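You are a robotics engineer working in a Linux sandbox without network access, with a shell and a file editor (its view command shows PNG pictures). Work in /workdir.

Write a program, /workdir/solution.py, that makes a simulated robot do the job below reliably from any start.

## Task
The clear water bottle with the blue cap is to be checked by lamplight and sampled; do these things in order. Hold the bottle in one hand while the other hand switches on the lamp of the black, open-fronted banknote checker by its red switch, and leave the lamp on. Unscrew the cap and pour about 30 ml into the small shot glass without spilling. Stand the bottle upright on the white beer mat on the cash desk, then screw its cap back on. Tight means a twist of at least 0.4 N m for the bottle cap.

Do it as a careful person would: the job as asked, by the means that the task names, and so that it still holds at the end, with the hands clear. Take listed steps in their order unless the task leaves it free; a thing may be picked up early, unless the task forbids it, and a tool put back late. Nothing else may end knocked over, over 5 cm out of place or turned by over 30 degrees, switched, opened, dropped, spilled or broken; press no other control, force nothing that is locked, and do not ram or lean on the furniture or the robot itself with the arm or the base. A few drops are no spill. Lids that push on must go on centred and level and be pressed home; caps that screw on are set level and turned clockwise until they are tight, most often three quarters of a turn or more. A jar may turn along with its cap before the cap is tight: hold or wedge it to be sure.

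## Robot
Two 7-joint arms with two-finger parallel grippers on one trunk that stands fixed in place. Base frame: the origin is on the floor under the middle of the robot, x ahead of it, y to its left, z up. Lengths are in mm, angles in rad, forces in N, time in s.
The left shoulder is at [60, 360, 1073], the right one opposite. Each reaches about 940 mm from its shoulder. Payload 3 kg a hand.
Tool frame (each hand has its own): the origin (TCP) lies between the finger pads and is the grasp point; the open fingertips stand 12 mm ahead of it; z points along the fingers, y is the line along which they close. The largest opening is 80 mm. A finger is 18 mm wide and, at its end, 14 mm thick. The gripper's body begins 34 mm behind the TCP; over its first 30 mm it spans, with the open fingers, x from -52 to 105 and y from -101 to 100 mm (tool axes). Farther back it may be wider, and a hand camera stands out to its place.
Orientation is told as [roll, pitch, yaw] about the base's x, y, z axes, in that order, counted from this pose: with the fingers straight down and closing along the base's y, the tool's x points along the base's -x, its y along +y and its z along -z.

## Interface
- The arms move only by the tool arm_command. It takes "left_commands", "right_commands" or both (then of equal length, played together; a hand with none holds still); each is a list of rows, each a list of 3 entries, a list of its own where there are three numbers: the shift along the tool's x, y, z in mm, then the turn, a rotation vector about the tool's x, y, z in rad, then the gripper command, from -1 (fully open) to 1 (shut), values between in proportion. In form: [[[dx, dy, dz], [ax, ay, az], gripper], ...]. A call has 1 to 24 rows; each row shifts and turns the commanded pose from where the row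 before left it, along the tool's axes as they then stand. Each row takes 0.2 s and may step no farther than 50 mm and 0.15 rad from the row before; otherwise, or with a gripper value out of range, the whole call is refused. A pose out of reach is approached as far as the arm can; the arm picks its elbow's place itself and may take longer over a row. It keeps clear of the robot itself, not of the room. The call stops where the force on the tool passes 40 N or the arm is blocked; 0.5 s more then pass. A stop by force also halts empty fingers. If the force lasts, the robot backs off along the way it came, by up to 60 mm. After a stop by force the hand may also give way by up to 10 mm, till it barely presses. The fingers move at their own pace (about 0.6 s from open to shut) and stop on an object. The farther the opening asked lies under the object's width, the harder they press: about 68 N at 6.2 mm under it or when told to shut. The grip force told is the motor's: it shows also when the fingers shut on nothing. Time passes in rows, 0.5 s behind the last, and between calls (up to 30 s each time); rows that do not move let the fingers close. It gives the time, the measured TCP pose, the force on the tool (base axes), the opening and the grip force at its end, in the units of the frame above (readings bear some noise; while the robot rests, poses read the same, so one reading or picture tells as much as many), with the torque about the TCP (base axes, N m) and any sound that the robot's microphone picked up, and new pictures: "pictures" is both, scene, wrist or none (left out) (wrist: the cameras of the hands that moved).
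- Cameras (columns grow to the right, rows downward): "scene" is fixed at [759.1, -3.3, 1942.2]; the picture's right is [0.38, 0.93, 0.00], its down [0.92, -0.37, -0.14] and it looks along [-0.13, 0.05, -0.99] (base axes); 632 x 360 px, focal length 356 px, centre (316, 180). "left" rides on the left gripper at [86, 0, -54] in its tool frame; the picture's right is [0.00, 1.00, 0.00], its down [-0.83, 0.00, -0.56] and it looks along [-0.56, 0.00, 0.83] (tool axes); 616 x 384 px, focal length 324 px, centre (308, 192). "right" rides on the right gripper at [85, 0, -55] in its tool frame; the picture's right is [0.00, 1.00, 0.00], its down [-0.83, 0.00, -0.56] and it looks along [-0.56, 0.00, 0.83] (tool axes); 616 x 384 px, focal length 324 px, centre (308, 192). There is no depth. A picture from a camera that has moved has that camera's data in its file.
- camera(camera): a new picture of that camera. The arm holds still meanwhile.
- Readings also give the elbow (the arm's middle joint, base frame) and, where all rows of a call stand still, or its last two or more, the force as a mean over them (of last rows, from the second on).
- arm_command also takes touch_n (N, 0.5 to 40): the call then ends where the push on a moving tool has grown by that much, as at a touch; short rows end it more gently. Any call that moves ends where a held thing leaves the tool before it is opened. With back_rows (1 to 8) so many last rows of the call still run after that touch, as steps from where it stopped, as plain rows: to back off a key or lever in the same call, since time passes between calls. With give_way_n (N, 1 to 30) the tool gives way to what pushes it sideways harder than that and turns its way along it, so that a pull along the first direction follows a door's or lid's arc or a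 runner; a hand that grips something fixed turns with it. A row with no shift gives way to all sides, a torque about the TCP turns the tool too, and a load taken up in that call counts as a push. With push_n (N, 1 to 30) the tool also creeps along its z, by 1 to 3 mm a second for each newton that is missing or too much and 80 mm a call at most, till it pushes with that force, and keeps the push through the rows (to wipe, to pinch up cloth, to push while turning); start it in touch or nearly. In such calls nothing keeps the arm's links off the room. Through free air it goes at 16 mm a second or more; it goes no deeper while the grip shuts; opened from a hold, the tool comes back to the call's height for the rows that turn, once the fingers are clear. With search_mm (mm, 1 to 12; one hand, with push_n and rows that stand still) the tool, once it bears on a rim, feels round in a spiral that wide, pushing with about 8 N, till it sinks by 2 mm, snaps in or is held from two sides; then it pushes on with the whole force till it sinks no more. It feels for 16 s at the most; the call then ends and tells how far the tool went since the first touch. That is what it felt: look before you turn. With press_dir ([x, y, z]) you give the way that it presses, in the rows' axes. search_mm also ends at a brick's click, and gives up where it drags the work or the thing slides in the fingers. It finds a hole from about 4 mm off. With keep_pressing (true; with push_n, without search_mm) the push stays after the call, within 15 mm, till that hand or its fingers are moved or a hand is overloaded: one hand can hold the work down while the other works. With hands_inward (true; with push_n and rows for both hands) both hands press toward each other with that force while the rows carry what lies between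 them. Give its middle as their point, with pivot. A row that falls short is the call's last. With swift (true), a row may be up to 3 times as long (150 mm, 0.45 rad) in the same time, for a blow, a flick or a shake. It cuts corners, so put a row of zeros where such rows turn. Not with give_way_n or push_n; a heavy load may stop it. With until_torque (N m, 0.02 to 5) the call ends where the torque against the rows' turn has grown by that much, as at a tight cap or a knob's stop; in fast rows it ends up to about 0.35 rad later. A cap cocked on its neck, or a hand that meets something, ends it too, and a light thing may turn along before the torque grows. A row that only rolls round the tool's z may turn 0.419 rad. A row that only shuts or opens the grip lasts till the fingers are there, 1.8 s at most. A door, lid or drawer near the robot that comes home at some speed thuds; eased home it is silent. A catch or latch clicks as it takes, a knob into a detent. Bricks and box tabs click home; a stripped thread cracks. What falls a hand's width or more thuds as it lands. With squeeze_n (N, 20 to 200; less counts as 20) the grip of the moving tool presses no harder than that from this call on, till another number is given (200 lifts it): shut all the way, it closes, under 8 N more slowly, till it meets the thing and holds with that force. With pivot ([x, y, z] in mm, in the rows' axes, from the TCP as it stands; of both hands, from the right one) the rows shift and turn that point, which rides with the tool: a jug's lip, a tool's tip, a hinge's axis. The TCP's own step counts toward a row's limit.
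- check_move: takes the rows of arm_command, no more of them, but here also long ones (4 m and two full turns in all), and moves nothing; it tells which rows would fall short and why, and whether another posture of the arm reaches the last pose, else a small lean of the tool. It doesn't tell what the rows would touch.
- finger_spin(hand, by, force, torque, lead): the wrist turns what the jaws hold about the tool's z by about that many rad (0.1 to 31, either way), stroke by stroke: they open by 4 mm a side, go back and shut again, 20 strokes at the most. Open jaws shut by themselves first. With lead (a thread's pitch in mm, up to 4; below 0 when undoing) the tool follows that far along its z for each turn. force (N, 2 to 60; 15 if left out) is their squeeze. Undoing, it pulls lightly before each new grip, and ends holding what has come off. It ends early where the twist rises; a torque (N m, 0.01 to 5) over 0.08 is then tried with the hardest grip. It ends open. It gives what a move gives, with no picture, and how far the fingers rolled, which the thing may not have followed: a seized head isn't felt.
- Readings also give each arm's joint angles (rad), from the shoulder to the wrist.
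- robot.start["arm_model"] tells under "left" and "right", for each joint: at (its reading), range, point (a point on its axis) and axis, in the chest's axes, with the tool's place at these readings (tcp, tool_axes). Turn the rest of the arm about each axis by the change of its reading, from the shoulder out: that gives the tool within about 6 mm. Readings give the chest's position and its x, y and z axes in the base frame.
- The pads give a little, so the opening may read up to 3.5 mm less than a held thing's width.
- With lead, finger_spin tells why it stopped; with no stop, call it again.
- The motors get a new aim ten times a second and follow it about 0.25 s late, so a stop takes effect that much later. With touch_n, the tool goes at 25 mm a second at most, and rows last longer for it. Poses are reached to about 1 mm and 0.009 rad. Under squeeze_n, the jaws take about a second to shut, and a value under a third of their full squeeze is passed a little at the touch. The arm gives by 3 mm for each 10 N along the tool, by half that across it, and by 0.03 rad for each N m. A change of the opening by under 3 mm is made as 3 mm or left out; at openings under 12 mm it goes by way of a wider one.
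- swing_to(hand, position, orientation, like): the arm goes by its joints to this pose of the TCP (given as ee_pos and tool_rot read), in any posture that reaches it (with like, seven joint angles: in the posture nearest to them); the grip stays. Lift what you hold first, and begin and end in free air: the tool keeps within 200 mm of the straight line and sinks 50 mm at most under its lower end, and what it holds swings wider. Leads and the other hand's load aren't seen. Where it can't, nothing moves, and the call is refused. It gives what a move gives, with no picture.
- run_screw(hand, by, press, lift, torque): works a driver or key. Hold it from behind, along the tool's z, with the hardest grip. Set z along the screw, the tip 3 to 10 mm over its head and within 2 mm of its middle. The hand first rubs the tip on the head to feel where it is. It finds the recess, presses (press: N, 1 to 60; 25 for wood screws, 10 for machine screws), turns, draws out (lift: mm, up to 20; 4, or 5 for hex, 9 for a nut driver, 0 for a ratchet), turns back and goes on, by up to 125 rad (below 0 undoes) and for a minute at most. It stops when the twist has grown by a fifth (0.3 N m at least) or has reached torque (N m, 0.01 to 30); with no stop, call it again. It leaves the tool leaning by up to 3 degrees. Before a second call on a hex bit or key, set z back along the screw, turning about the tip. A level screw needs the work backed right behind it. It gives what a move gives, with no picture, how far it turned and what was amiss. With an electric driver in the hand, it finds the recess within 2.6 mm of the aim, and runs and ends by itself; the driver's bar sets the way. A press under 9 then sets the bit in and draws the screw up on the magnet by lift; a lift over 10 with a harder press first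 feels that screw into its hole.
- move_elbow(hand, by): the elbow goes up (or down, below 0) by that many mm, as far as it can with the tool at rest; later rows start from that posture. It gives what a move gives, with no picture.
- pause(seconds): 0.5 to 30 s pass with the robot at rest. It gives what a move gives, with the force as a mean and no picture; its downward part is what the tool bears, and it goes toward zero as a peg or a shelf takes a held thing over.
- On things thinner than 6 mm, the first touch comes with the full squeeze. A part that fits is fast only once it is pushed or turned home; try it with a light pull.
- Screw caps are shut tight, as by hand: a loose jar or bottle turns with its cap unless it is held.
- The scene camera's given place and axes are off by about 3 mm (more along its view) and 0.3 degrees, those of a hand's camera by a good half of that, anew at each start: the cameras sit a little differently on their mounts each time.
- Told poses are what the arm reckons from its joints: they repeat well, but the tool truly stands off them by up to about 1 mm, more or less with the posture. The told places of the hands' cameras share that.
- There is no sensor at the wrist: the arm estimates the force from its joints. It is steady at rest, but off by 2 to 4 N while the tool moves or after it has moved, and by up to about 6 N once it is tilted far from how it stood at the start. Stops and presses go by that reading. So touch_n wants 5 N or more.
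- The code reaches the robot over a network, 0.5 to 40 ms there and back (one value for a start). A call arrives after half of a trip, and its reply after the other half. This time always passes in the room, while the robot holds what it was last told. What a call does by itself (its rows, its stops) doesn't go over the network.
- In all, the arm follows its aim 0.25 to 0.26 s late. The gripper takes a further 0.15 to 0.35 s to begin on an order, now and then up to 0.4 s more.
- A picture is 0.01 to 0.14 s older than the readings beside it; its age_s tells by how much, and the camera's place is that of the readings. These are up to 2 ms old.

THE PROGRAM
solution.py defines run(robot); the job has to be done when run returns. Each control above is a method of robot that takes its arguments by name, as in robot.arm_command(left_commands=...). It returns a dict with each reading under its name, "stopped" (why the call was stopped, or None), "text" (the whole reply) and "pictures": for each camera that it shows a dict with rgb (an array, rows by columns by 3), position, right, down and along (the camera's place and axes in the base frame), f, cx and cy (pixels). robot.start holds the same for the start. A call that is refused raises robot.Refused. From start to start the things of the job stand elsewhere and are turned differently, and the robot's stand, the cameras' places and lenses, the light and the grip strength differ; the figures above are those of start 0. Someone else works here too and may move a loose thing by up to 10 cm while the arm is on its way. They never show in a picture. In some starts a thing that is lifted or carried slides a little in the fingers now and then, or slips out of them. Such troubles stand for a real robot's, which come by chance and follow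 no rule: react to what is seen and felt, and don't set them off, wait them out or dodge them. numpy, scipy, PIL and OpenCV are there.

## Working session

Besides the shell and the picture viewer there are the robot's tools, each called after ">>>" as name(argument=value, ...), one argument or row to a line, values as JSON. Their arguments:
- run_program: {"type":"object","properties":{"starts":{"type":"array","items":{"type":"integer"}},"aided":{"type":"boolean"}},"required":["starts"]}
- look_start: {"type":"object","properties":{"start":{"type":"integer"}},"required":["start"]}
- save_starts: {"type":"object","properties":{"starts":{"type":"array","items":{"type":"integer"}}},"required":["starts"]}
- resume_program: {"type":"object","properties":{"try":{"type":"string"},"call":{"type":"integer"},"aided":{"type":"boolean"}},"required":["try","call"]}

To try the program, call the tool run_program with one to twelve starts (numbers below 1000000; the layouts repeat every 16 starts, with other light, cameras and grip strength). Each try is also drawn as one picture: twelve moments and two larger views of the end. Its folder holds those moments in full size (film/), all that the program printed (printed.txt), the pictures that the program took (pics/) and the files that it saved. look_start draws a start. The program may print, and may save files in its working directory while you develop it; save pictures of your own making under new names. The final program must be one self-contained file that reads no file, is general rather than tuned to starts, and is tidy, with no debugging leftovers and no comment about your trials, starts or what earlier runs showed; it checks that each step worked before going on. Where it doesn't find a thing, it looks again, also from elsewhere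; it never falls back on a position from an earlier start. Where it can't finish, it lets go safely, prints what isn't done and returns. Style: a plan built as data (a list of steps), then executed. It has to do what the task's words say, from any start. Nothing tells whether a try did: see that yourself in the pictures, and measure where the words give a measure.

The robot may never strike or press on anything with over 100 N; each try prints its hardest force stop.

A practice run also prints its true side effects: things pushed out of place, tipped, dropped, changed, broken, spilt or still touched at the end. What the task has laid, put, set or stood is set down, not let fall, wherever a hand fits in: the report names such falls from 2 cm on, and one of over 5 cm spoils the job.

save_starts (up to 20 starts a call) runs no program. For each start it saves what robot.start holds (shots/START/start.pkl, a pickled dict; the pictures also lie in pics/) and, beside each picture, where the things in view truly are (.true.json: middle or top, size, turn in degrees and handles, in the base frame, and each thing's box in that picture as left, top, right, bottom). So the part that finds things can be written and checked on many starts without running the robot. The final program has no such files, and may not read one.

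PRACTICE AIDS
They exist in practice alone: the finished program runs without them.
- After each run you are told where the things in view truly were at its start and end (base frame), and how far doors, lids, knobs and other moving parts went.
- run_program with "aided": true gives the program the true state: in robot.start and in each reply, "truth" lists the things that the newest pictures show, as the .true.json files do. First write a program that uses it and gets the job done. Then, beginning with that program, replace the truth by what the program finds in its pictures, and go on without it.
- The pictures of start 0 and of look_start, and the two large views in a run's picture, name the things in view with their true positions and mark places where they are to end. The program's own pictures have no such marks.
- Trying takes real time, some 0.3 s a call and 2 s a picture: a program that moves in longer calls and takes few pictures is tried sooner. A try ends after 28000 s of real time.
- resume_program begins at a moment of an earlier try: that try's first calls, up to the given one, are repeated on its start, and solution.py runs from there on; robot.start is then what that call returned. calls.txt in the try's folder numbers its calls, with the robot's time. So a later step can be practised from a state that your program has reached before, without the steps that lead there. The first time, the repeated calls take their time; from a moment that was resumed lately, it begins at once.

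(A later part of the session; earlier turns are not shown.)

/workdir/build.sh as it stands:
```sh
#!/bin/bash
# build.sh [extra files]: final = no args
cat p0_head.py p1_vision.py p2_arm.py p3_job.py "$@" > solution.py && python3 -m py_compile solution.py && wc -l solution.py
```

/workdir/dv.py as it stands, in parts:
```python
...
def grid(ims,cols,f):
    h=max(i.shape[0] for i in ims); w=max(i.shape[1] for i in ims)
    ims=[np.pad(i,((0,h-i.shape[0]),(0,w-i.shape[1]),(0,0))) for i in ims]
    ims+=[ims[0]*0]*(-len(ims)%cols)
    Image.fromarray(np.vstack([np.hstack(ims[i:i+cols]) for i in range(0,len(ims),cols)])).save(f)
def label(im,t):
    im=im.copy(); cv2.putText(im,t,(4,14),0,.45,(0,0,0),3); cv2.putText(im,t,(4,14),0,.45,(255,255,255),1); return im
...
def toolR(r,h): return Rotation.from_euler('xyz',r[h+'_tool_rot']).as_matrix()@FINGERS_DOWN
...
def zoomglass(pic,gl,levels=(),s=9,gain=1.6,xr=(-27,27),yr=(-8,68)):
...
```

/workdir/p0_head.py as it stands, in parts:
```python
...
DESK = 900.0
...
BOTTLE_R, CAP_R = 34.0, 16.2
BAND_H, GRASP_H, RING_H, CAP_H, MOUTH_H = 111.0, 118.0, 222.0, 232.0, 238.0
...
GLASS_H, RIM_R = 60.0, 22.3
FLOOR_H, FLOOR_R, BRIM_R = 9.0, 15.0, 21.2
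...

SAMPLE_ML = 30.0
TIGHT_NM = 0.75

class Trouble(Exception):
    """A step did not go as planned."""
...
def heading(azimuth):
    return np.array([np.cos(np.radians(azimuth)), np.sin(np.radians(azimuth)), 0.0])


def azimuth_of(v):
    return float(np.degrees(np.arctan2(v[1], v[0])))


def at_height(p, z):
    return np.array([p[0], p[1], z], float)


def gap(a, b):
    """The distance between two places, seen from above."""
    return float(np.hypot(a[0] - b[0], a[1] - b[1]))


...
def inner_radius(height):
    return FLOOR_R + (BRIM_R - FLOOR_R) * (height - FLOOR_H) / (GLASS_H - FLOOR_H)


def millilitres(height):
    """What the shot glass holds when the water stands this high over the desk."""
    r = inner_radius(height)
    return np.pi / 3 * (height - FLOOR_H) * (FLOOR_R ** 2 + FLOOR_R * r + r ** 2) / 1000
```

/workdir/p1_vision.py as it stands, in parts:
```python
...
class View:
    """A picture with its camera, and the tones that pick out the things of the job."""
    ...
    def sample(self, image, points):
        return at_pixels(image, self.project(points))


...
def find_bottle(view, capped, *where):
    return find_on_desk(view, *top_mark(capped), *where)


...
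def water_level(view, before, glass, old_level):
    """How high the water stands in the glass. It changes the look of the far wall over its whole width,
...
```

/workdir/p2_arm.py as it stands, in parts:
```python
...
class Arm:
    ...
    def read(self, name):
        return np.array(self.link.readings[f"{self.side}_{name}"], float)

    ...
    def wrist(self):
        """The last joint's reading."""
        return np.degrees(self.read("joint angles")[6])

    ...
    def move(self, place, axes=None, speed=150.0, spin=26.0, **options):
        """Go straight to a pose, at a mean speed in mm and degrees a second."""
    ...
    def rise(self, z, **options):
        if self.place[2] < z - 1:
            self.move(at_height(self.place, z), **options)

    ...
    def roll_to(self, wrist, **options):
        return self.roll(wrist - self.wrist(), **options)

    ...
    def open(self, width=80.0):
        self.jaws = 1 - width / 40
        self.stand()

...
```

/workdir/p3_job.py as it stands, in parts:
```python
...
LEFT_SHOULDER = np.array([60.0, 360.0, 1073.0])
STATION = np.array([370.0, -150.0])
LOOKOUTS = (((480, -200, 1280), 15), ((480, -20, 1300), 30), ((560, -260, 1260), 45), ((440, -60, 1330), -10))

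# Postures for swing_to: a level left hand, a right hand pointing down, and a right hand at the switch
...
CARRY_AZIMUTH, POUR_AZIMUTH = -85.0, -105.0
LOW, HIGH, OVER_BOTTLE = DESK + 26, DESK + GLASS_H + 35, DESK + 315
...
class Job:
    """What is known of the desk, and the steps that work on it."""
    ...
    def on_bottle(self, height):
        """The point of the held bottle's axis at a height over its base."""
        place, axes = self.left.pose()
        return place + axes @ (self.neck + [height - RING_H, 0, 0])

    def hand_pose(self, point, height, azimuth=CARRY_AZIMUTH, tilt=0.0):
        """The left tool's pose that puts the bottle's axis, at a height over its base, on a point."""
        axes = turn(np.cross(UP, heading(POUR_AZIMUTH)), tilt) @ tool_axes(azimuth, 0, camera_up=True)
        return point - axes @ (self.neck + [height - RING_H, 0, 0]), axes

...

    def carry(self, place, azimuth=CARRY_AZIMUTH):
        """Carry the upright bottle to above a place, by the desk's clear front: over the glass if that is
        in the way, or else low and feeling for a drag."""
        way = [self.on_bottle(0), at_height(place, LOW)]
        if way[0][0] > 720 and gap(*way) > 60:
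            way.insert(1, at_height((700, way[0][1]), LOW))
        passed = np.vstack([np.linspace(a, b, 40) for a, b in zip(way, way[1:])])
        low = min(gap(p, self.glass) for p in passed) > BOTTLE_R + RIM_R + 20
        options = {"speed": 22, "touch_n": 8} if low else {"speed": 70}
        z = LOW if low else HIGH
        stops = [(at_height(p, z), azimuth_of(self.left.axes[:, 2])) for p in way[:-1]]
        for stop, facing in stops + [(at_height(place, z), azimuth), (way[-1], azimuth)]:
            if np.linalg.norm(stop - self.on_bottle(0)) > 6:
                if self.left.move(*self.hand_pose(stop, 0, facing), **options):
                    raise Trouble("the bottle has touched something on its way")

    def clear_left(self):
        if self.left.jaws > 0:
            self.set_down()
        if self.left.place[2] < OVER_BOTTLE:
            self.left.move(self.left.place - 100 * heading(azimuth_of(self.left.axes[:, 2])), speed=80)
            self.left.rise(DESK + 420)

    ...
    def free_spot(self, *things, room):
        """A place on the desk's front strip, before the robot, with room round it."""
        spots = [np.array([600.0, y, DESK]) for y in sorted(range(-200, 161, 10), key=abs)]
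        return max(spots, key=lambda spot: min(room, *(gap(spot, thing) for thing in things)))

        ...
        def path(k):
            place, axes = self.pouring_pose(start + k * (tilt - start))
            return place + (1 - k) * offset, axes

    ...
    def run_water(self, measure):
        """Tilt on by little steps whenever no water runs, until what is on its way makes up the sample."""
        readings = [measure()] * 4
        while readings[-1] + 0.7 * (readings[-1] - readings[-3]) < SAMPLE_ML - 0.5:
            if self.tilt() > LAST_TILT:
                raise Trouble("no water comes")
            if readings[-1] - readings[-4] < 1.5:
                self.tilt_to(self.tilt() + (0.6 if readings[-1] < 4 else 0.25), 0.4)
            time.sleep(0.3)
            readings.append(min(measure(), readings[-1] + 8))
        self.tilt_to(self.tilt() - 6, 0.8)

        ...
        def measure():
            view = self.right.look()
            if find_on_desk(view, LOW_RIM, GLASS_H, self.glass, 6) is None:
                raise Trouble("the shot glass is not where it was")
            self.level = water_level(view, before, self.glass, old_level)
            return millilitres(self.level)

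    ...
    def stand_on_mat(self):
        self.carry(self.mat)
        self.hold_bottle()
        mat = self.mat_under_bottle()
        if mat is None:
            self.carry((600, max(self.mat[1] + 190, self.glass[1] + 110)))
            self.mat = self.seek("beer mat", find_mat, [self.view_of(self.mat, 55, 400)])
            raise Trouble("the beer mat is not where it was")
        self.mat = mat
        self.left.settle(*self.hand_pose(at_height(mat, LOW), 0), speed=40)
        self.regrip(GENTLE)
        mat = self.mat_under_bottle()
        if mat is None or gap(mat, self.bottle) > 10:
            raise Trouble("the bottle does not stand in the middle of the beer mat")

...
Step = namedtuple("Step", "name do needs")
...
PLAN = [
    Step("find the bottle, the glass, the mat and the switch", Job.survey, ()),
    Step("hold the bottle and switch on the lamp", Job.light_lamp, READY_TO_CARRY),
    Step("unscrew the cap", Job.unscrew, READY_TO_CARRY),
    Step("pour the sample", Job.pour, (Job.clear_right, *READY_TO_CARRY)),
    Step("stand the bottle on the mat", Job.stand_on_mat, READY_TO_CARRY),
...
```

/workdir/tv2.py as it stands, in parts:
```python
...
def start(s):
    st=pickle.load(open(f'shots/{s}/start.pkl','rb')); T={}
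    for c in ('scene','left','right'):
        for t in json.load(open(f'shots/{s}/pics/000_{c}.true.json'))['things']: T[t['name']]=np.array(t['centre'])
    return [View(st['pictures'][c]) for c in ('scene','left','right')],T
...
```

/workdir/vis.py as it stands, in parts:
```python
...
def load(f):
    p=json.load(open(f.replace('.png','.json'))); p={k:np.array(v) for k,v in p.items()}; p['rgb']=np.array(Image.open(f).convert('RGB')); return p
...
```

View /workdir/v/caps.png

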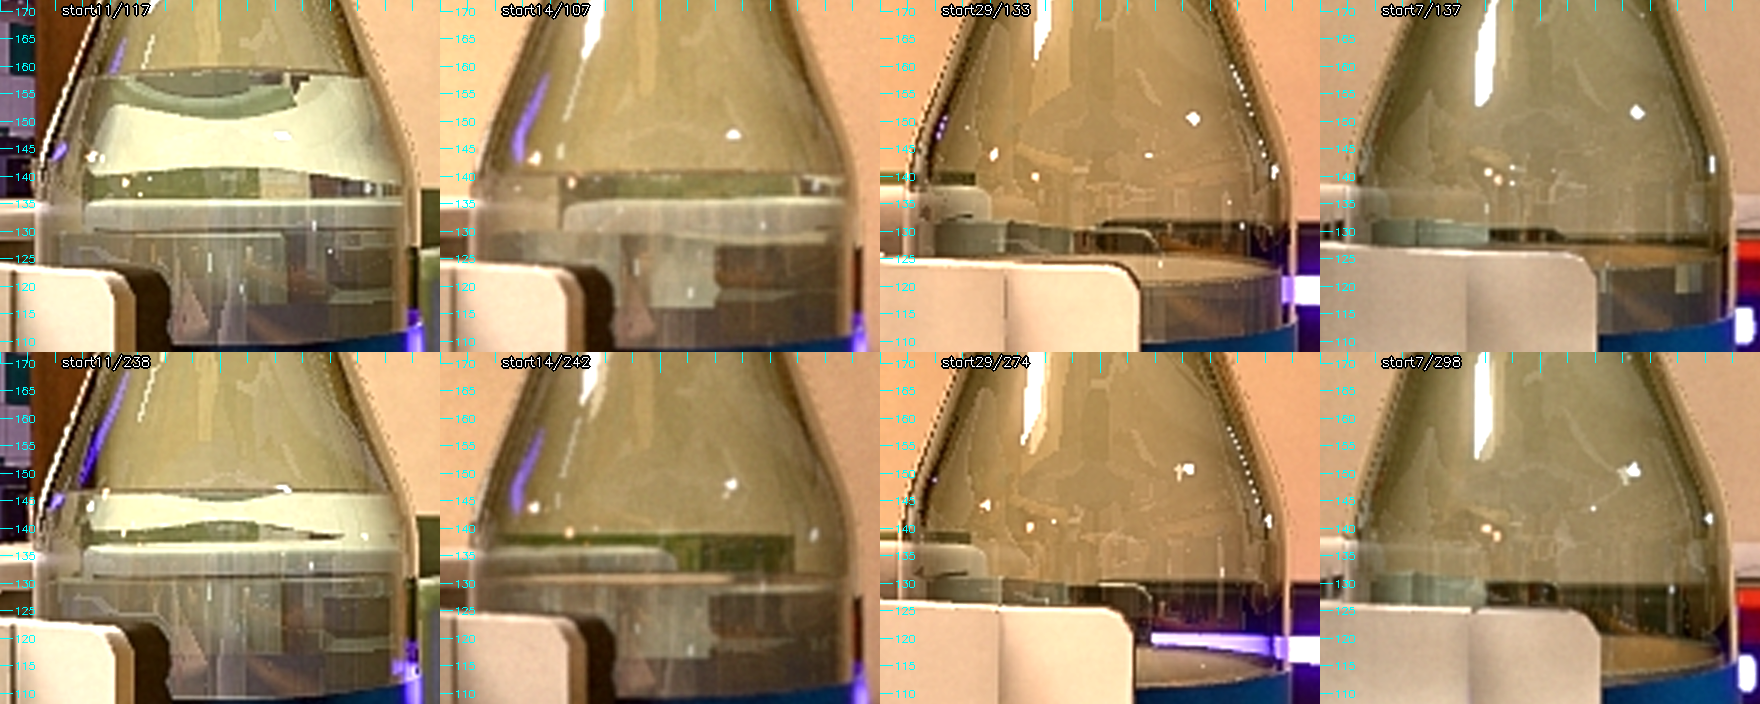

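```bash
cd /workdir && cat > tv8.py <<'E'
from dv import *
import os
def pourpics(d):
    out=[]
    for f in sorted(glob.glob(d+'/*_right.pkl')):
        k=pickle.load(open(f,'rb'))
        if k['who'].startswith('pour') and 'bring' not in k['who']: k['n']=int(os.path.basename(f)[:3]); out.append(k)
    return out
def tilt(p): return np.degrees(np.arccos(toolR(p['readings'],'left')[2,0]))
if __name__=='__main__':
    ims=[]
    for d in sorted(glob.glob(f'runs/{sys.argv[1]}_start*')):
        P=pourpics(d)
        if not P: continue
        gl=P[-1]['state']['glass']; b=View(P[0]['pic'])
        L=[water_level(View(p['pic']),b,gl,FLOOR_H) for p in P[1:]]
        print(d[9:],' '.join('%.1f:%.0f'%(tilt(p),millilitres(l)) for p,l in zip(P[1:],L) if l>FLOOR_H+.5))
        im=zoomglass(P[-1]['pic'],gl,[(L[-1],inner_radius(L[-1]),(255,0,255))],s=int(sys.argv[2]) if len(sys.argv)>2 else 5,gain=1.4,xr=(-30,30),yr=(-8,70))
        ims.append(label(im,d[9:]+' %.1f'%L[-1]))
    grid(ims,5,'v/levels.png')
E
python3 tv8.py 019; grep -n "pour" -A2 runs/019_start7/log.txt | grep -v "true\|^--" | tail -62 | sed -e 's/ q \[.*//' -e 's/  */ /g' | cut -c1-110
```

```text
start11 79.3:7 79.3:10 79.3:12 79.3:11 79.3:16 79.3:15 79.3:15 79.3:17 79.3:18 79.3:18 79.3:18 79.3:18 79.8:22 79.8:24 79.8:25 79.8:26 79.8:26 79.8:29 74.2:30
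start14 81.5:7 81.5:8 81.5:9 81.5:9 81.5:12 81.5:14 81.5:14 81.5:14 81.5:17 81.5:14 81.9:18 81.9:19 81.9:20 81.9:20 81.9:23 81.9:25 81.9:23 81.9:27 81.9:24 81.9:37 76.2:32
start26 85.3:2 85.3:4 85.3:4 85.3:4 85.3:6 85.3:6 85.5:7 85.5:9 85.5:11 85.5:10 85.5:10 85.8:15 85.8:16 85.8:17 85.8:19 85.8:18 85.8:19 85.8:19 86.2:23 86.2:24 86.2:25 86.2:27 80.2:29
start29 83.4:3 83.4:8 83.4:6 83.4:9 83.4:10 83.4:10 83.4:13 83.4:12 83.4:13 83.4:16 83.4:16 83.4:17 83.4:17 83.4:21 83.4:21 83.4:22 83.4:23 83.9:25 83.9:26 83.9:27 83.9:28 78.0:30
start7 85.7:4 85.7:6 85.7:6 85.7:8 85.7:9 85.7:11 85.7:13 85.7:16 85.7:13 85.7:15 85.7:16 86.2:21 86.2:21 86.2:22 86.2:27 80.0:24 84.9:24 85.4:24 85.5:30 79.7:25
375- find LOW_RIM [ 696.7 -233.7 960. ] score 0.88 err [ 63.7 32.3 -67. ]
377:240 t198.2 pour:785/run_water:765/tilt_to:726 arm_c l [ 725.4 -116. 976.9] F [-0.8 -1. -3.7] Tz -0.04 w 67
379:242 pour:785/run_water:767/measure:778 look right
381- find LOW_RIM [ 696.7 -233.5 960. ] score 0.88 err [ 63.7 32.5 -67. ]
383:243 t199.5 pour:785/run_water:765/tilt_to:726 arm_c l [ 725.8 -116. 978.3] F [-0.9 0.2 -3.2] Tz -0.07 w 67
385:245 pour:785/run_water:767/measure:778 look right
387- find LOW_RIM [ 696.8 -233.5 960. ] score 0.84 err [ 63.8 32.5 -67. ]
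389:246 t200.8 pour:785/run_water:765/tilt_to:726 arm_c l [ 725.5 -115.6 980. ] F [-0.4 -0.1 -3.3] Tz -0.16 w 
391:248 pour:785/run_water:767/measure:778 look right
393- find LOW_RIM [ 696.7 -233.7 960. ] score 0.88 err [ 63.7 32.3 -67. ]
395:249 pour:785/run_water:767/measure:778 look right
397- find LOW_RIM [ 696.6 -233.7 960. ] score 0.87 err [ 63.6 32.3 -67. ]
399:250 pour:785/run_water:767/measure:778 look right
401- find LOW_RIM [ 696.6 -233.7 960. ] score 0.87 err [ 63.6 32.3 -67. ]
403:251 pour:785/run_water:767/measure:778 look right
405- find LOW_RIM [ 696.7 -233.6 960. ] score 0.87 err [ 63.7 32.4 -67. ]
407:252 pour:785/run_water:767/measure:778 look right
409- find LOW_RIM [ 696.7 -233.6 960. ] score 0.87 err [ 63.7 32.4 -67. ]
411:253 pour:785/run_water:767/measure:778 look right
413- find LOW_RIM [ 696.6 -233.5 960. ] score 0.85 err [ 63.6 32.5 -67. ]
415:254 pour:785/run_water:767/measure:778 look right
417- find LOW_RIM [ 696.7 -233.7 960. ] score 0.88 err [ 63.7 32.3 -67. ]
419:255 pour:785/run_water:767/measure:778 look right
421- find LOW_RIM [ 696.7 -233.7 960. ] score 0.86 err [ 63.7 32.3 -67. ]
423:256 pour:785/run_water:767/measure:778 look right
425- find LOW_RIM [ 696.7 -233.8 960. ] score 0.87 err [ 63.7 32.2 -67. ]
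427:257 pour:785/run_water:767/measure:778 look right
429- find LOW_RIM [ 696.7 -233.6 960. ] score 0.88 err [ 63.7 32.4 -67. ]
431:258 pour:785/run_water:767/measure:778 look right
433- find LOW_RIM [ 696.6 -233.8 960. ] score 0.84 err [ 63.6 32.2 -67. ]
435:259 t205.6 pour:785/run_water:765/tilt_to:726 arm_c l [ 725.7 -116. 979.4] F [-0.4 -0.5 -3. ] Tz -0.12 w 6
437:261 pour:785/run_water:767/measure:778 look right
439- find LOW_RIM [ 696.6 -233.6 960. ] score 0.87 err [ 63.6 32.4 -67. ]
441:262 pour:785/run_water:767/measure:778 look right
443- find LOW_RIM [ 696.7 -233.5 960. ] score 0.88 err [ 63.7 32.5 -67. ]
445:263 pour:785/run_water:767/measure:778 look right
447- find LOW_RIM [ 696.5 -233.7 960. ] score 0.81 err [ 63.5 32.3 -67. ]
449:264 pour:785/run_water:767/measure:778 look right
451- find LOW_RIM [ 696.7 -233.5 960. ] score 0.84 err [ 63.7 32.5 -67. ]
453:265 t208.4 pour:785/run_water:768/tilt_to:726 arm_c l [ 725.5 -116.7 973.7] F [-0.3 -0.3 -3.9] Tz 0.0 w 67
455:267 t210.4 pour:786 pause r [ 633.3 -265.6 1027.6] F [ 0.5 0.7 -0.9] Tz -0.07 w 67.3 31.3
457:269 pour:787/measure:778 look right
459- find LOW_RIM [ 696.6 -233.8 960. ] score 0.87 err [ 63.6 32.2 -67. ]
461:270 t214.0 pour:789/tilt_to:726 arm_c l [ 725.5 -115.4 977.9] F [-0.4 -0.1 -2.9] Tz 0.17 w 67.3 31.3
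463:272 pour:785/run_water:760/measure:778 look right
465- find LOW_RIM [ 696.7 -233.8 960. ] score 0.87 err [ 63.7 32.2 -67. ]
467:273 t215.0 pour:785/run_water:765/tilt_to:726 arm_c l [ 725.7 -115.7 977.4] F [-0.3 -0.1 -3.1] Tz 0.17 w 6
469:275 pour:785/run_water:767/measure:778 look right
471- find LOW_RIM [ 696.6 -234. 960. ] score 0.86 err [ 63.6 32. -67. ]
473:276 t216.3 pour:785/run_water:765/tilt_to:726 arm_c l [ 725.8 -115.8 978.3] F [ 0. -0.2 -3.4] Tz 0.16 w 67
475:278 pour:785/run_water:767/measure:778 look right
477- find LOW_RIM [ 696.7 -233.8 960. ] score 0.85 err [ 63.7 32.2 -67. ]
479:279 t218.0 pour:785/run_water:768/tilt_to:726 arm_c l [ 725.2 -116.7 974.8] F [-0.4 -0.1 -4.5] Tz 0.06 w 6
481:281 t220.1 pour:786 pause r [ 633.3 -265.6 1027.6] F [ 0.5 0.5 -1.6] Tz -0.06 w 67.3 31.3
483:283 pour:787/measure:778 look right
485- find LOW_RIM [ 696.8 -233.6 960. ] score 0.87 err [ 63.8 32.4 -67. ]
487:284 t223.7 pour:793/upend:800/tilt_to:726 arm_c l [ 726.4 -111.3 1034.7] F [-1.6 -1.5 -4.2] Tz 0.03 w 67.3
489:286 t227.2 pour:793/upend:800/tilt_to:726 arm_c l [ 724.1 -123.3 1045.6] F [-0.4 -2.2 -3.1] Tz 0.12 w 67.3
491:288 t228.6 pour:794/clear_right:610 arm_c r [ 598. -283.7 1059.4] F [ 1.6 0.9 -1.1] Tz -0.15 w 67.3 31.3
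493:290 t231.1 pour:794/clear_right:611 arm_c r [ 598.5 -284.1 1214.6] F [-0.3 1.3 -1.4] Tz -0.23 w 67.3 31.3
495:292 t232.5 pour:794/clear_right:615 arm_c r [ 479.3 -283.4 1214.3] F [ 2.2 1.4 -0.8] Tz 0.03 w 67.3 31.3
497-294 t234.8 _after:1012/_levelpic:1006 arm_c r [ 631.7 -133.9 1106.3] F [-0.8 0.4 0.7] Tz -0.11 w 67.3 31.3
```

View /workdir/v/levels.png

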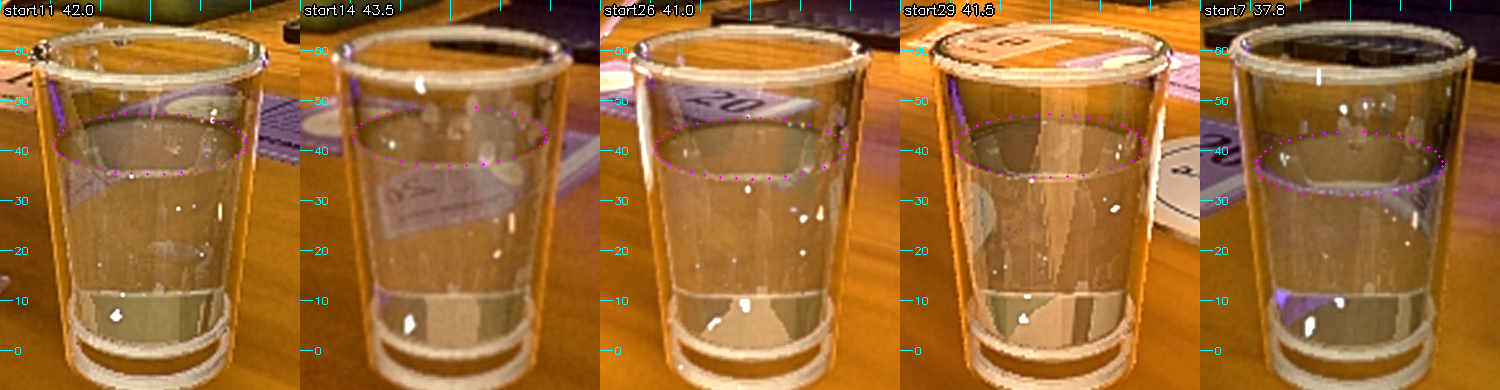

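>>> save_starts(
  starts=[100,101,102,103,104,105,106,107,108,109,110,111,112,113,114,115,116,117,118,119],
)

```text
shots/100: start.pkl, pics/000_scene.true.json, pics/000_right.true.json, pics/000_left.true.json
shots/101: start.pkl, pics/000_scene.true.json, pics/000_right.true.json, pics/000_left.true.json
shots/102: start.pkl, pics/000_scene.true.json, pics/000_right.true.json, pics/000_left.true.json
shots/103: start.pkl, pics/000_scene.true.json, pics/000_right.true.json, pics/000_left.true.json
shots/104: start.pkl, pics/000_scene.true.json, pics/000_right.true.json, pics/000_left.true.json
shots/105: start.pkl, pics/000_scene.true.json, pics/000_right.true.json, pics/000_left.true.json
shots/106: start.pkl, pics/000_scene.true.json, pics/000_right.true.json, pics/000_left.true.json
shots/107: start.pkl, pics/000_scene.true.json, pics/000_right.true.json, pics/000_left.true.json
shots/108: start.pkl, pics/000_scene.true.json, pics/000_right.true.json, pics/000_left.true.json
shots/109: start.pkl, pics/000_scene.true.json, pics/000_right.true.json, pics/000_left.true.json
shots/110: start.pkl, pics/000_scene.true.json, pics/000_right.true.json, pics/000_left.true.json
shots/111: start.pkl, pics/000_scene.true.json, pics/000_right.true.json, pics/000_left.true.json
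shots/112: start.pkl, pics/000_scene.true.json, pics/000_right.true.json, pics/000_left.true.json
shots/113: start.pkl, pics/000_scene.true.json, pics/000_right.true.json, pics/000_left.true.json
shots/114: start.pkl, pics/000_scene.true.json, pics/000_right.true.json, pics/000_left.true.json
shots/115: start.pkl, pics/000_scene.true.json, pics/000_right.true.json, pics/000_left.true.json
shots/116: start.pkl, pics/000_scene.true.json, pics/000_right.true.json, pics/000_left.true.json
shots/117: start.pkl, pics/000_scene.true.json, pics/000_right.true.json, pics/000_left.true.json
shots/118: start.pkl, pics/000_scene.true.json, pics/000_right.true.json, pics/000_left.true.json
shots/119: start.pkl, pics/000_scene.true.json, pics/000_right.true.json, pics/000_left.true.json
```

>>> save_starts(
  starts=[120,121,122,123,124,125,126,127,128,129,130,131,132,133,134,135,136,137,138,139],
)

```text
shots/120: start.pkl, pics/000_scene.true.json, pics/000_right.true.json, pics/000_left.true.json
shots/121: start.pkl, pics/000_scene.true.json, pics/000_right.true.json, pics/000_left.true.json
shots/122: start.pkl, pics/000_scene.true.json, pics/000_right.true.json, pics/000_left.true.json
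shots/123: start.pkl, pics/000_scene.true.json, pics/000_right.true.json, pics/000_left.true.json
shots/124: start.pkl, pics/000_scene.true.json, pics/000_right.true.json, pics/000_left.true.json
shots/125: start.pkl, pics/000_scene.true.json, pics/000_right.true.json, pics/000_left.true.json
shots/126: start.pkl, pics/000_scene.true.json, pics/000_right.true.json, pics/000_left.true.json
shots/127: start.pkl, pics/000_scene.true.json, pics/000_right.true.json, pics/000_left.true.json
shots/128: start.pkl, pics/000_scene.true.json, pics/000_right.true.json, pics/000_left.true.json
shots/129: start.pkl, pics/000_scene.true.json, pics/000_right.true.json, pics/000_left.true.json
shots/130: start.pkl, pics/000_scene.true.json, pics/000_right.true.json, pics/000_left.true.json
shots/131: start.pkl, pics/000_scene.true.json, pics/000_right.true.json, pics/000_left.true.json
shots/132: start.pkl, pics/000_scene.true.json, pics/000_right.true.json, pics/000_left.true.json
shots/133: start.pkl, pics/000_scene.true.json, pics/000_right.true.json, pics/000_left.true.json
shots/134: start.pkl, pics/000_scene.true.json, pics/000_right.true.json, pics/000_left.true.json
shots/135: start.pkl, pics/000_scene.true.json, pics/000_right.true.json, pics/000_left.true.json
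shots/136: start.pkl, pics/000_scene.true.json, pics/000_right.true.json, pics/000_left.true.json
shots/137: start.pkl, pics/000_scene.true.json, pics/000_right.true.json, pics/000_left.true.json
shots/138: start.pkl, pics/000_scene.true.json, pics/000_right.true.json, pics/000_left.true.json
shots/139: start.pkl, pics/000_scene.true.json, pics/000_right.true.json, pics/000_left.true.json
```

```bash
cd /workdir
ls shots/0 shots/0/pics; python3 - <<'E'
import json,glob
for s in range(16):
    T={}
    for f in glob.glob(f'shots/{s}/pics/*.true.json'):
        d=json.load(open(f)); d=d if isinstance(d,list) else d.get('things',d)
        for t in d: T[t['name']]=t
    print(s,[T[n]['centre'][:2] for n in ('water bottle','shot glass','beer mat')])
print(list(T))
E
```

```text
shots/0:
pics
start.pkl

shots/0/pics:
000_left.json
000_left.png
000_left.true.json
000_right.json
000_right.png
000_right.true.json
000_scene.json
000_scene.png
000_scene.true.json
0 [[649.0, 156.0], [678.0, -129.0], [613.0, 19.0]]
1 [[586.0, 152.0], [583.0, -164.0], [641.0, -7.0]]
2 [[787.0, 295.0], [636.0, -69.0], [610.0, 66.0]]
3 [[609.0, 97.0], [596.0, -120.0], [640.0, -10.0]]
4 [[630.0, 144.0], [635.0, -147.0], [612.0, 11.0]]
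5 [[788.0, 226.0], [567.0, -186.0], [601.0, -39.0]]
6 [[604.0, 219.0], [578.0, -79.0], [641.0, 23.0]]
7 [[793.0, 172.0], [693.0, -236.0], [605.0, -76.0]]
8 [[641.0, 209.0], [655.0, -118.0], [625.0, 68.0]]
9 [[754.0, 323.0], [584.0, -138.0], [611.0, 12.0]]
10 [[801.0, 337.0], [630.0, -105.0], [649.0, 29.0]]
11 [[804.0, 274.0], [622.0, -56.0], [569.0, 162.0]]
12 [[782.0, 216.0], [618.0, -153.0], [599.0, 30.0]]
13 [[730.0, 203.0], [564.0, -216.0], [670.0, -204.0]]
14 [[579.0, 135.0], [653.0, -78.0], [603.0, -178.0]]
15 [[564.0, 209.0], [649.0, -133.0], [571.0, 47.0]]
['water bottle', 'note checker power switch', 'shot glass', 'beer mat', 'bottle cap']
```

```bash
cd /workdir && cat > tv19.py <<'E'
from dv import *
from multiprocessing import Pool
def truth(s):
    T={}
    for f in glob.glob(f'shots/{s}/pics/*.true.json'):
        d=json.load(open(f)); d=d if isinstance(d,list) else d.get('things',d)
        for t in d: T[t['name']]=t
    return T
def one(s):
    st=pickle.load(open(f'shots/{s}/start.pkl','rb')); T=truth(s); T0=truth(s%16)
    same=max(np.abs(np.array(T[n]['centre'])-T0[n]['centre']).max() for n in T0 if n in T)
    V=[View(st['pictures'][c]) for c in ('right','left','scene')]
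    o='%3d/%2d d%d '%(s,s%16,same)
    for name,f in (('water bottle',lambda v:find_bottle(v,True)),('shot glass',find_glass),('beer mat',find_mat),('note checker power switch',find_lever)):
        o+='| '
        for v in V:
            v.score=0; p=f(v)
            o+=('%2.0f:%-3s '%(min(v.score*100,99),'-' if p is None else '%.0f'%gap(p,T0[name]['centre'])))
    return o
if __name__=='__main__':
    with Pool(6) as p:
        for o in p.map(one,range(int(sys.argv[1]),int(sys.argv[2]))): print(o)
E
nproc; time OMP_NUM_THREADS=1 python3 tv19.py 100 140
```

```text
2
100/ 4 d35 | 41:-   96:3   98:6   | 70:2   30:-   98:7   | 94:2   96:4   99:7   |  0:6    0:-    0:6   
101/ 5 d0 | 92:5   96:6   98:2   | 94:3   19:-   54:-   | 98:4   68:-   97:4   |  0:3    0:-    0:2   
102/ 6 d0 | 32:-   86:0   98:6   | 92:2   27:-   97:3   | 98:2   95:1   98:3   |  0:2    0:-    0:2   
103/ 7 d0 | 88:3   97:2   99:5   | 85:2   99:3   91:8   | 97:3   98:3   98:7   |  0:3    0:-    0:11  
104/ 8 d0 | 32:-   98:1   99:5   | 86:3   95:0   97:7   | 96:3   98:1   97:6   |  0:5    0:-    0:9   
105/ 9 d0 | 28:-   99:3   99:2   | 88:2   60:4   92:3   | 97:2   97:3   99:3   |  0:3    0:-    0:3   
106/10 d0 | 31:-   97:1   99:1   | 93:0   46:-   94:5   | 96:1   97:3   98:4   |  0:1    0:3    0:4   
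107/11 d0 | 97:11  97:6   99:3   | 91:2   98:2   95:4   | 96:2   97:2   81:3   |  0:5    0:-    0:5   
108/12 d35 | 64:1   98:12  87:3   | 73:3   20:-   80:4   | 96:3   98:7   96:2   |  0:8    0:17   0:7   
109/13 d0 | 33:-   99:4   99:1   | 82:5   12:-   75:2   | 97:6   53:-   98:2   |  0:9    0:2    0:3   
110/14 d0 | 27:-   96:2   92:3   | 85:4   79:3   91:5   | 95:4   94:4   95:5   |  0:6    0:-    0:3   
111/15 d0 | 30:-   85:4   64:2   | 88:2   84:3   98:2   | 98:3   97:3   93:2   |  0:2    0:-    0:3   
112/ 0 d0 | 28:-   96:2   98:9   | 76:4   90:1   96:8   | 95:4   97:1   92:9   |  0:6    0:-    0:7   
113/ 1 d0 | 94:0   99:3   99:6   | 94:2   90:4   97:6   | 97:1   98:3   97:6   |  0:2    0:-    0:8   
114/ 2 d0 | 26:-   89:6   99:2   | 63:2   90:2   92:5   | 95:1   97:1   97:3   |  0:7    0:-    0:7   
115/ 3 d35 | 33:-   86:2   99:5   | 86:2   11:-   91:2   | 97:3   41:-   98:4   |  0:2    0:-    0:8   
116/ 4 d0 | 22:-   99:4   99:7   | 57:-   87:5   96:7   | 91:2   97:3   97:6   |  0:1    0:-    0:3   
117/ 5 d0 | 31:-   97:8   99:2   | 93:1   15:-   50:-   | 97:1   91:4   97:4   |  0:4    0:-    0:2   
118/ 6 d0 | 29:-   95:0   99:8   | 92:3   83:2   92:5   | 97:4   96:1   96:6   |  0:9    0:-    0:5   
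119/ 7 d35 | 76:1   96:5   99:2   | 92:3    9:-   86:3   | 97:1   96:4   98:3   |  0:4    0:7    0:4   
120/ 8 d0 | 24:-   97:3   97:5   | 73:1   77:4   98:2   | 95:1   95:4   96:3   |  0:6    0:-    0:6   
121/ 9 d35 | 25:-   96:2   99:3   | 73:4   16:-   83:7   | 96:5   95:4   99:6   |  0:6    0:-    0:7   
122/10 d0 | 27:-   97:13  99:2   | 69:3    6:-   92:4   | 94:3   96:6   98:3   |  0:4    0:-    0:3   
123/11 d0 | 31:-   97:7   99:5   | 89:1   84:2   94:7   | 95:3   96:2   91:5   |  0:3    0:-    0:10  
124/12 d35 | 96:12  98:3   99:5   | 87:1   61:3   99:4   | 98:2   96:3   98:5   |  0:7    0:-    0:3   
125/13 d0 | 33:-   97:2   99:1   | 88:1   56:-   63:2   | 98:1   98:2   99:2   |  0:3    0:-    0:3   
126/14 d0 | 27:-   92:2   99:3   | 80:2   82:2   98:5   | 83:1   94:1   96:6   |  0:-    0:-    0:8   
127/15 d0 | 31:-   86:2   99:10  | 94:0   76:3   80:9   | 96:1   93:2   89:8   |  0:6    0:-    0:5   
128/ 0 d0 | 31:-   98:4   91:7   | 77:1   97:6   95:5   | 96:2   97:5   98:6   |  0:7    0:-    0:11  
129/ 1 d0 | 38:-   93:1   99:5   | 79:1   70:1   95:7   | 94:2   95:1   97:7   |  0:6    0:-    0:7   
130/ 2 d0 | 33:-   95:8   99:7   | 85:2   78:4   98:5   | 98:3   96:3   98:5   |  0:3    0:-    0:7   
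131/ 3 d0 | 27:-   99:6   88:7   | 91:5   75:3   94:7   | 95:5   84:4   97:8   |  0:4    0:-    0:6   
132/ 4 d0 | 29:-   90:6   99:9   | 96:2   48:-   94:8   | 97:1   94:7   98:8   |  0:2    0:-    0:5   
133/ 5 d0 | 69:1   99:3   99:1   | 95:2   70:1   41:-   | 96:1   97:1   98:2   |  0:2    0:-    0:10  
134/ 6 d0 | 29:-   98:2   99:6   | 73:4   93:2   94:7   | 94:5   97:2   97:7   |  0:7    0:-    0:8   
135/ 7 d35 | 56:9   89:7   99:3   | 71:2   21:-   96:4   | 95:1   94:1   98:3   |  0:7    0:-    0:2   
136/ 8 d0 | 71:1   97:1   98:6   | 91:3   80:2   97:4   | 97:3   95:2   93:4   |  0:6    0:-    0:3   
137/ 9 d35 | 36:-   95:4   90:8   | 96:2   11:-   89:6   | 95:3   96:3   98:6   |  0:4    0:-    0:7   
138/10 d0 | 29:-   96:5   99:6   | 84:4   12:-   79:6   | 97:5   96:5   97:6   |  0:7    0:-    0:-   
139/11 d0 | 29:-   98:1   89:6   | 95:5   34:-   94:4   | 51:-   68:-   95:4   |  0:2    0:-    0:10  
real	1m42.223s
user	2m45.127s
sys	0m35.573s
```

```bash
cd /workdir && python3 - <<'E'
from tv19 import *
for s in (100,108,119):
    T=truth(s);T0=truth(s%16)
    for n in T0:
        if n in T and np.abs(np.array(T[n]['centre'])-T0[n]['centre']).max()>2: print(s,n,T[n],T0[n])
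E
grep -n "HIGH\|OVER_BOTTLE" p3_job.py
```

```text
100 one-unit coin {'name': 'one-unit coin', 'centre': [600.0, 400.0, 901.0], 'size': [23.0, 22.0, 2.0], 'yaw': -60.0, 'tilt': 0, 'foot_top_z': [900.0, 902.0], 'box': [390, 113, 407, 129]} {'name': 'one-unit coin', 'centre': [600.0, 365.0, 901.0], 'size': [23.0, 22.0, 2.0], 'yaw': -107.0, 'tilt': 0, 'foot_top_z': [900.0, 902.0], 'box': [407, 124, 423, 139]}
108 two-unit coin {'name': 'two-unit coin', 'centre': [600.0, 385.0, 901.0], 'size': [26.0, 25.0, 2.0], 'yaw': 15.0, 'tilt': 0, 'foot_top_z': [900.0, 902.0], 'box': [367, 73, 385, 91]} {'name': 'two-unit coin', 'centre': [600.0, 420.0, 901.0], 'size': [26.0, 25.0, 2.0], 'yaw': 170.0, 'tilt': 0, 'foot_top_z': [900.0, 902.0], 'box': [396, 46, 418, 68]}
119 one-unit coin {'name': 'one-unit coin', 'centre': [600.0, 300.0, 901.0], 'size': [23.0, 22.0, 2.0], 'yaw': -60.0, 'tilt': 0, 'foot_top_z': [900.0, 902.0], 'box': [357, 83, 373, 100]} {'name': 'one-unit coin', 'centre': [600.0, 265.0, 901.0], 'size': [23.0, 22.0, 2.0], 'yaw': -107.0, 'tilt': 0, 'foot_top_z': [900.0, 902.0], 'box': [326, 105, 341, 120]}
24:LOW, HIGH, OVER_BOTTLE = DESK + 26, DESK + GLASS_H + 35, DESK + 315
49:                self.right.rise(OVER_BOTTLE)
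183:        z = LOW if low else HIGH
193:        if self.left.place[2] < OVER_BOTTLE:
203:        self.right.rise(OVER_BOTTLE, speed=80)
218:        self.right.rise(OVER_BOTTLE)
293:        self.right.rise(OVER_BOTTLE, speed=60)
462:            self.right.move(at_height(spot, OVER_BOTTLE), tool_axes(0))
466:            self.right.rise(OVER_BOTTLE, speed=80)
```

```bash
cd /workdir && cp p3_job.py p3_v3.py && python3 - <<'E'
s=open('p3_job.py').read()
def rep(a,b):
    global s
    assert s.count(a)==1,(a,s.count(a))
    s=s.replace(a,b)
rep("LOW, HIGH, OVER_BOTTLE = DESK + 26, DESK + GLASS_H + 35, DESK + 315","LOW, OVER_BOTTLE = DESK + 26, DESK + 315")
a=s.index("    def carry(self"); b=s.index("    def clear_left")
s=s[:a]+'''    def way_to(self, goal):
        """The corners of the held bottle's way to a goal, by the desk's clear front strip and round the glass."""
        way = [self.on_bottle(0)]
        if way[0][0] > 720 and gap(way[0], goal) > 60:
            way.append(at_height((700, way[0][1]), LOW))
        ends = [way[-1], at_height(goal, LOW)]
        nearest = min(gap(p, self.glass) for p in np.linspace(*ends, 40))
        if nearest < min(BOTTLE_R + RIM_R + 20, *(gap(p, self.glass) - 3 for p in ends)):
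            first, last = (azimuth_of(p - self.glass) for p in ends)
            arcs = [[self.glass + 95 * heading(first + k * sweep) for k in (0.25, 0.5, 0.75)]
                    for sweep in ((last - first) % 360, (last - first) % 360 - 360)]
            way += min(arcs, key=lambda arc: max(abs(p[0] - STRIP_X) for p in arc))
        return [at_height(p, LOW) for p in way + [goal]]

    def carry(self, goal, azimuth=CARRY_AZIMUTH):
        """Carry the upright bottle low over the desk, feeling for a drag."""
        for corner in self.way_to(goal):
            if np.linalg.norm(corner - self.on_bottle(0)) > 6:
                facing = azimuth if gap(corner, goal) < 1 else azimuth_of(self.left.axes[:, 2])
                if self.left.move(*self.hand_pose(corner, 0, facing), speed=22, touch_n=8):
                    raise Trouble("the bottle has touched something on its way")

'''+s[b:]
rep("STATION = np.array([370.0, -150.0])\n","STATION = np.array([370.0, -150.0])\nSTRIP_X = 600.0\n")
rep("np.array([600.0, y, DESK])","np.array([STRIP_X, y, DESK])")
rep("self.carry((600, max(","self.carry((STRIP_X, max(")
rep('''        self.right.rise(OVER_BOTTLE, speed=80)
        if abs(self.right.wrist()) > 60:
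            self.right.roll_to(0)
        if self.right.place[0] > 500:
            self.right.move((480, min(self.right.place[1], -150), self.right.place[2]))
''','''        self.right.rise(min(self.on_bottle(MOUTH_H)[2] + 42, OVER_BOTTLE), speed=80)
        if abs(self.right.wrist()) > 60:
            self.right.roll_to(0)
        if self.right.place[0] > 500:
            self.right.move((480, min(self.right.place[1], -150), max(self.right.place[2], OVER_BOTTLE)))
''')
rep('''        readings = [measure()] * 4
        while readings[-1] + 0.7 * (readings[-1] - readings[-3]) < SAMPLE_ML - 0.5:
''','''        readings = [measure()] * 4
        while 2 * min(readings[-2:]) - min(readings[-4:-2]) < SAMPLE_ML:
''')
rep('''"""Tilt on by little steps whenever no water runs, until what is on its way makes up the sample."""''',
'''"""Tilt on by little steps whenever no water runs, until what is on its way makes up the sample.
        Splashes read high, so the lower of two readings counts."""''')
open('p3_job.py','w').write(s)
E
grep -n "SAMPLE_ML" p3_job.py
```

```text
361:        while 2 * min(readings[-2:]) - min(readings[-4:-2]) < SAMPLE_ML:
371:        if millilitres(self.level) > SAMPLE_ML - 5:
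387:            if measure() > SAMPLE_ML - 5:
```

```bash
cd /workdir && python3 - <<'E'
s=open('p3_job.py').read()
s=s.replace("SAMPLE_ML - 5","LEAST_ML"); open('p3_job.py','w').write(s)
s=open('p0_head.py').read()
s=s.replace("SAMPLE_ML = 30.0\n","SAMPLE_ML, LEAST_ML = 30.0, 26.0\n"); open('p0_head.py','w').write(s)
E
cat > x7.py <<'E'
_WATCH = True
# fake moves: offsets of the belief, chosen by the layout (bottle x)
_FAKE = {579: dict(bottle=(50, 70), mat=(30, -80)), 804: dict(late=(20, 70), mat=(60, -70)), 793: dict(bottle=(-70, 60), glass=(-60, -70)),
         586: dict(bottle=(80, -40), mat=(-40, 30)), 801: dict(bottle=(-20, -95), late=(-60, 10), lever=(0, 40))}
def _fake(self):
    f = _JOB[0].fake = dict(_FAKE.get(int(_T["water bottle"]["centre"][0]), {})); print("fake", f)
    for k in ("bottle", "glass", "mat", "lever"):
        if k in f: setattr(self, k, getattr(self, k) + np.append(f[k], 0))
PLAN.insert(1, Step("fake", _fake, ()))
_bring0 = Job.bring_to_glass
def _bring(self):
    if "late" in self.fake: self.glass = self.glass + np.append(self.fake.pop("late"), 0)
    _bring0(self)
Job.bring_to_glass = _bring
E
./build.sh dev.py x7.py
```

```text
1023 solution.py
```

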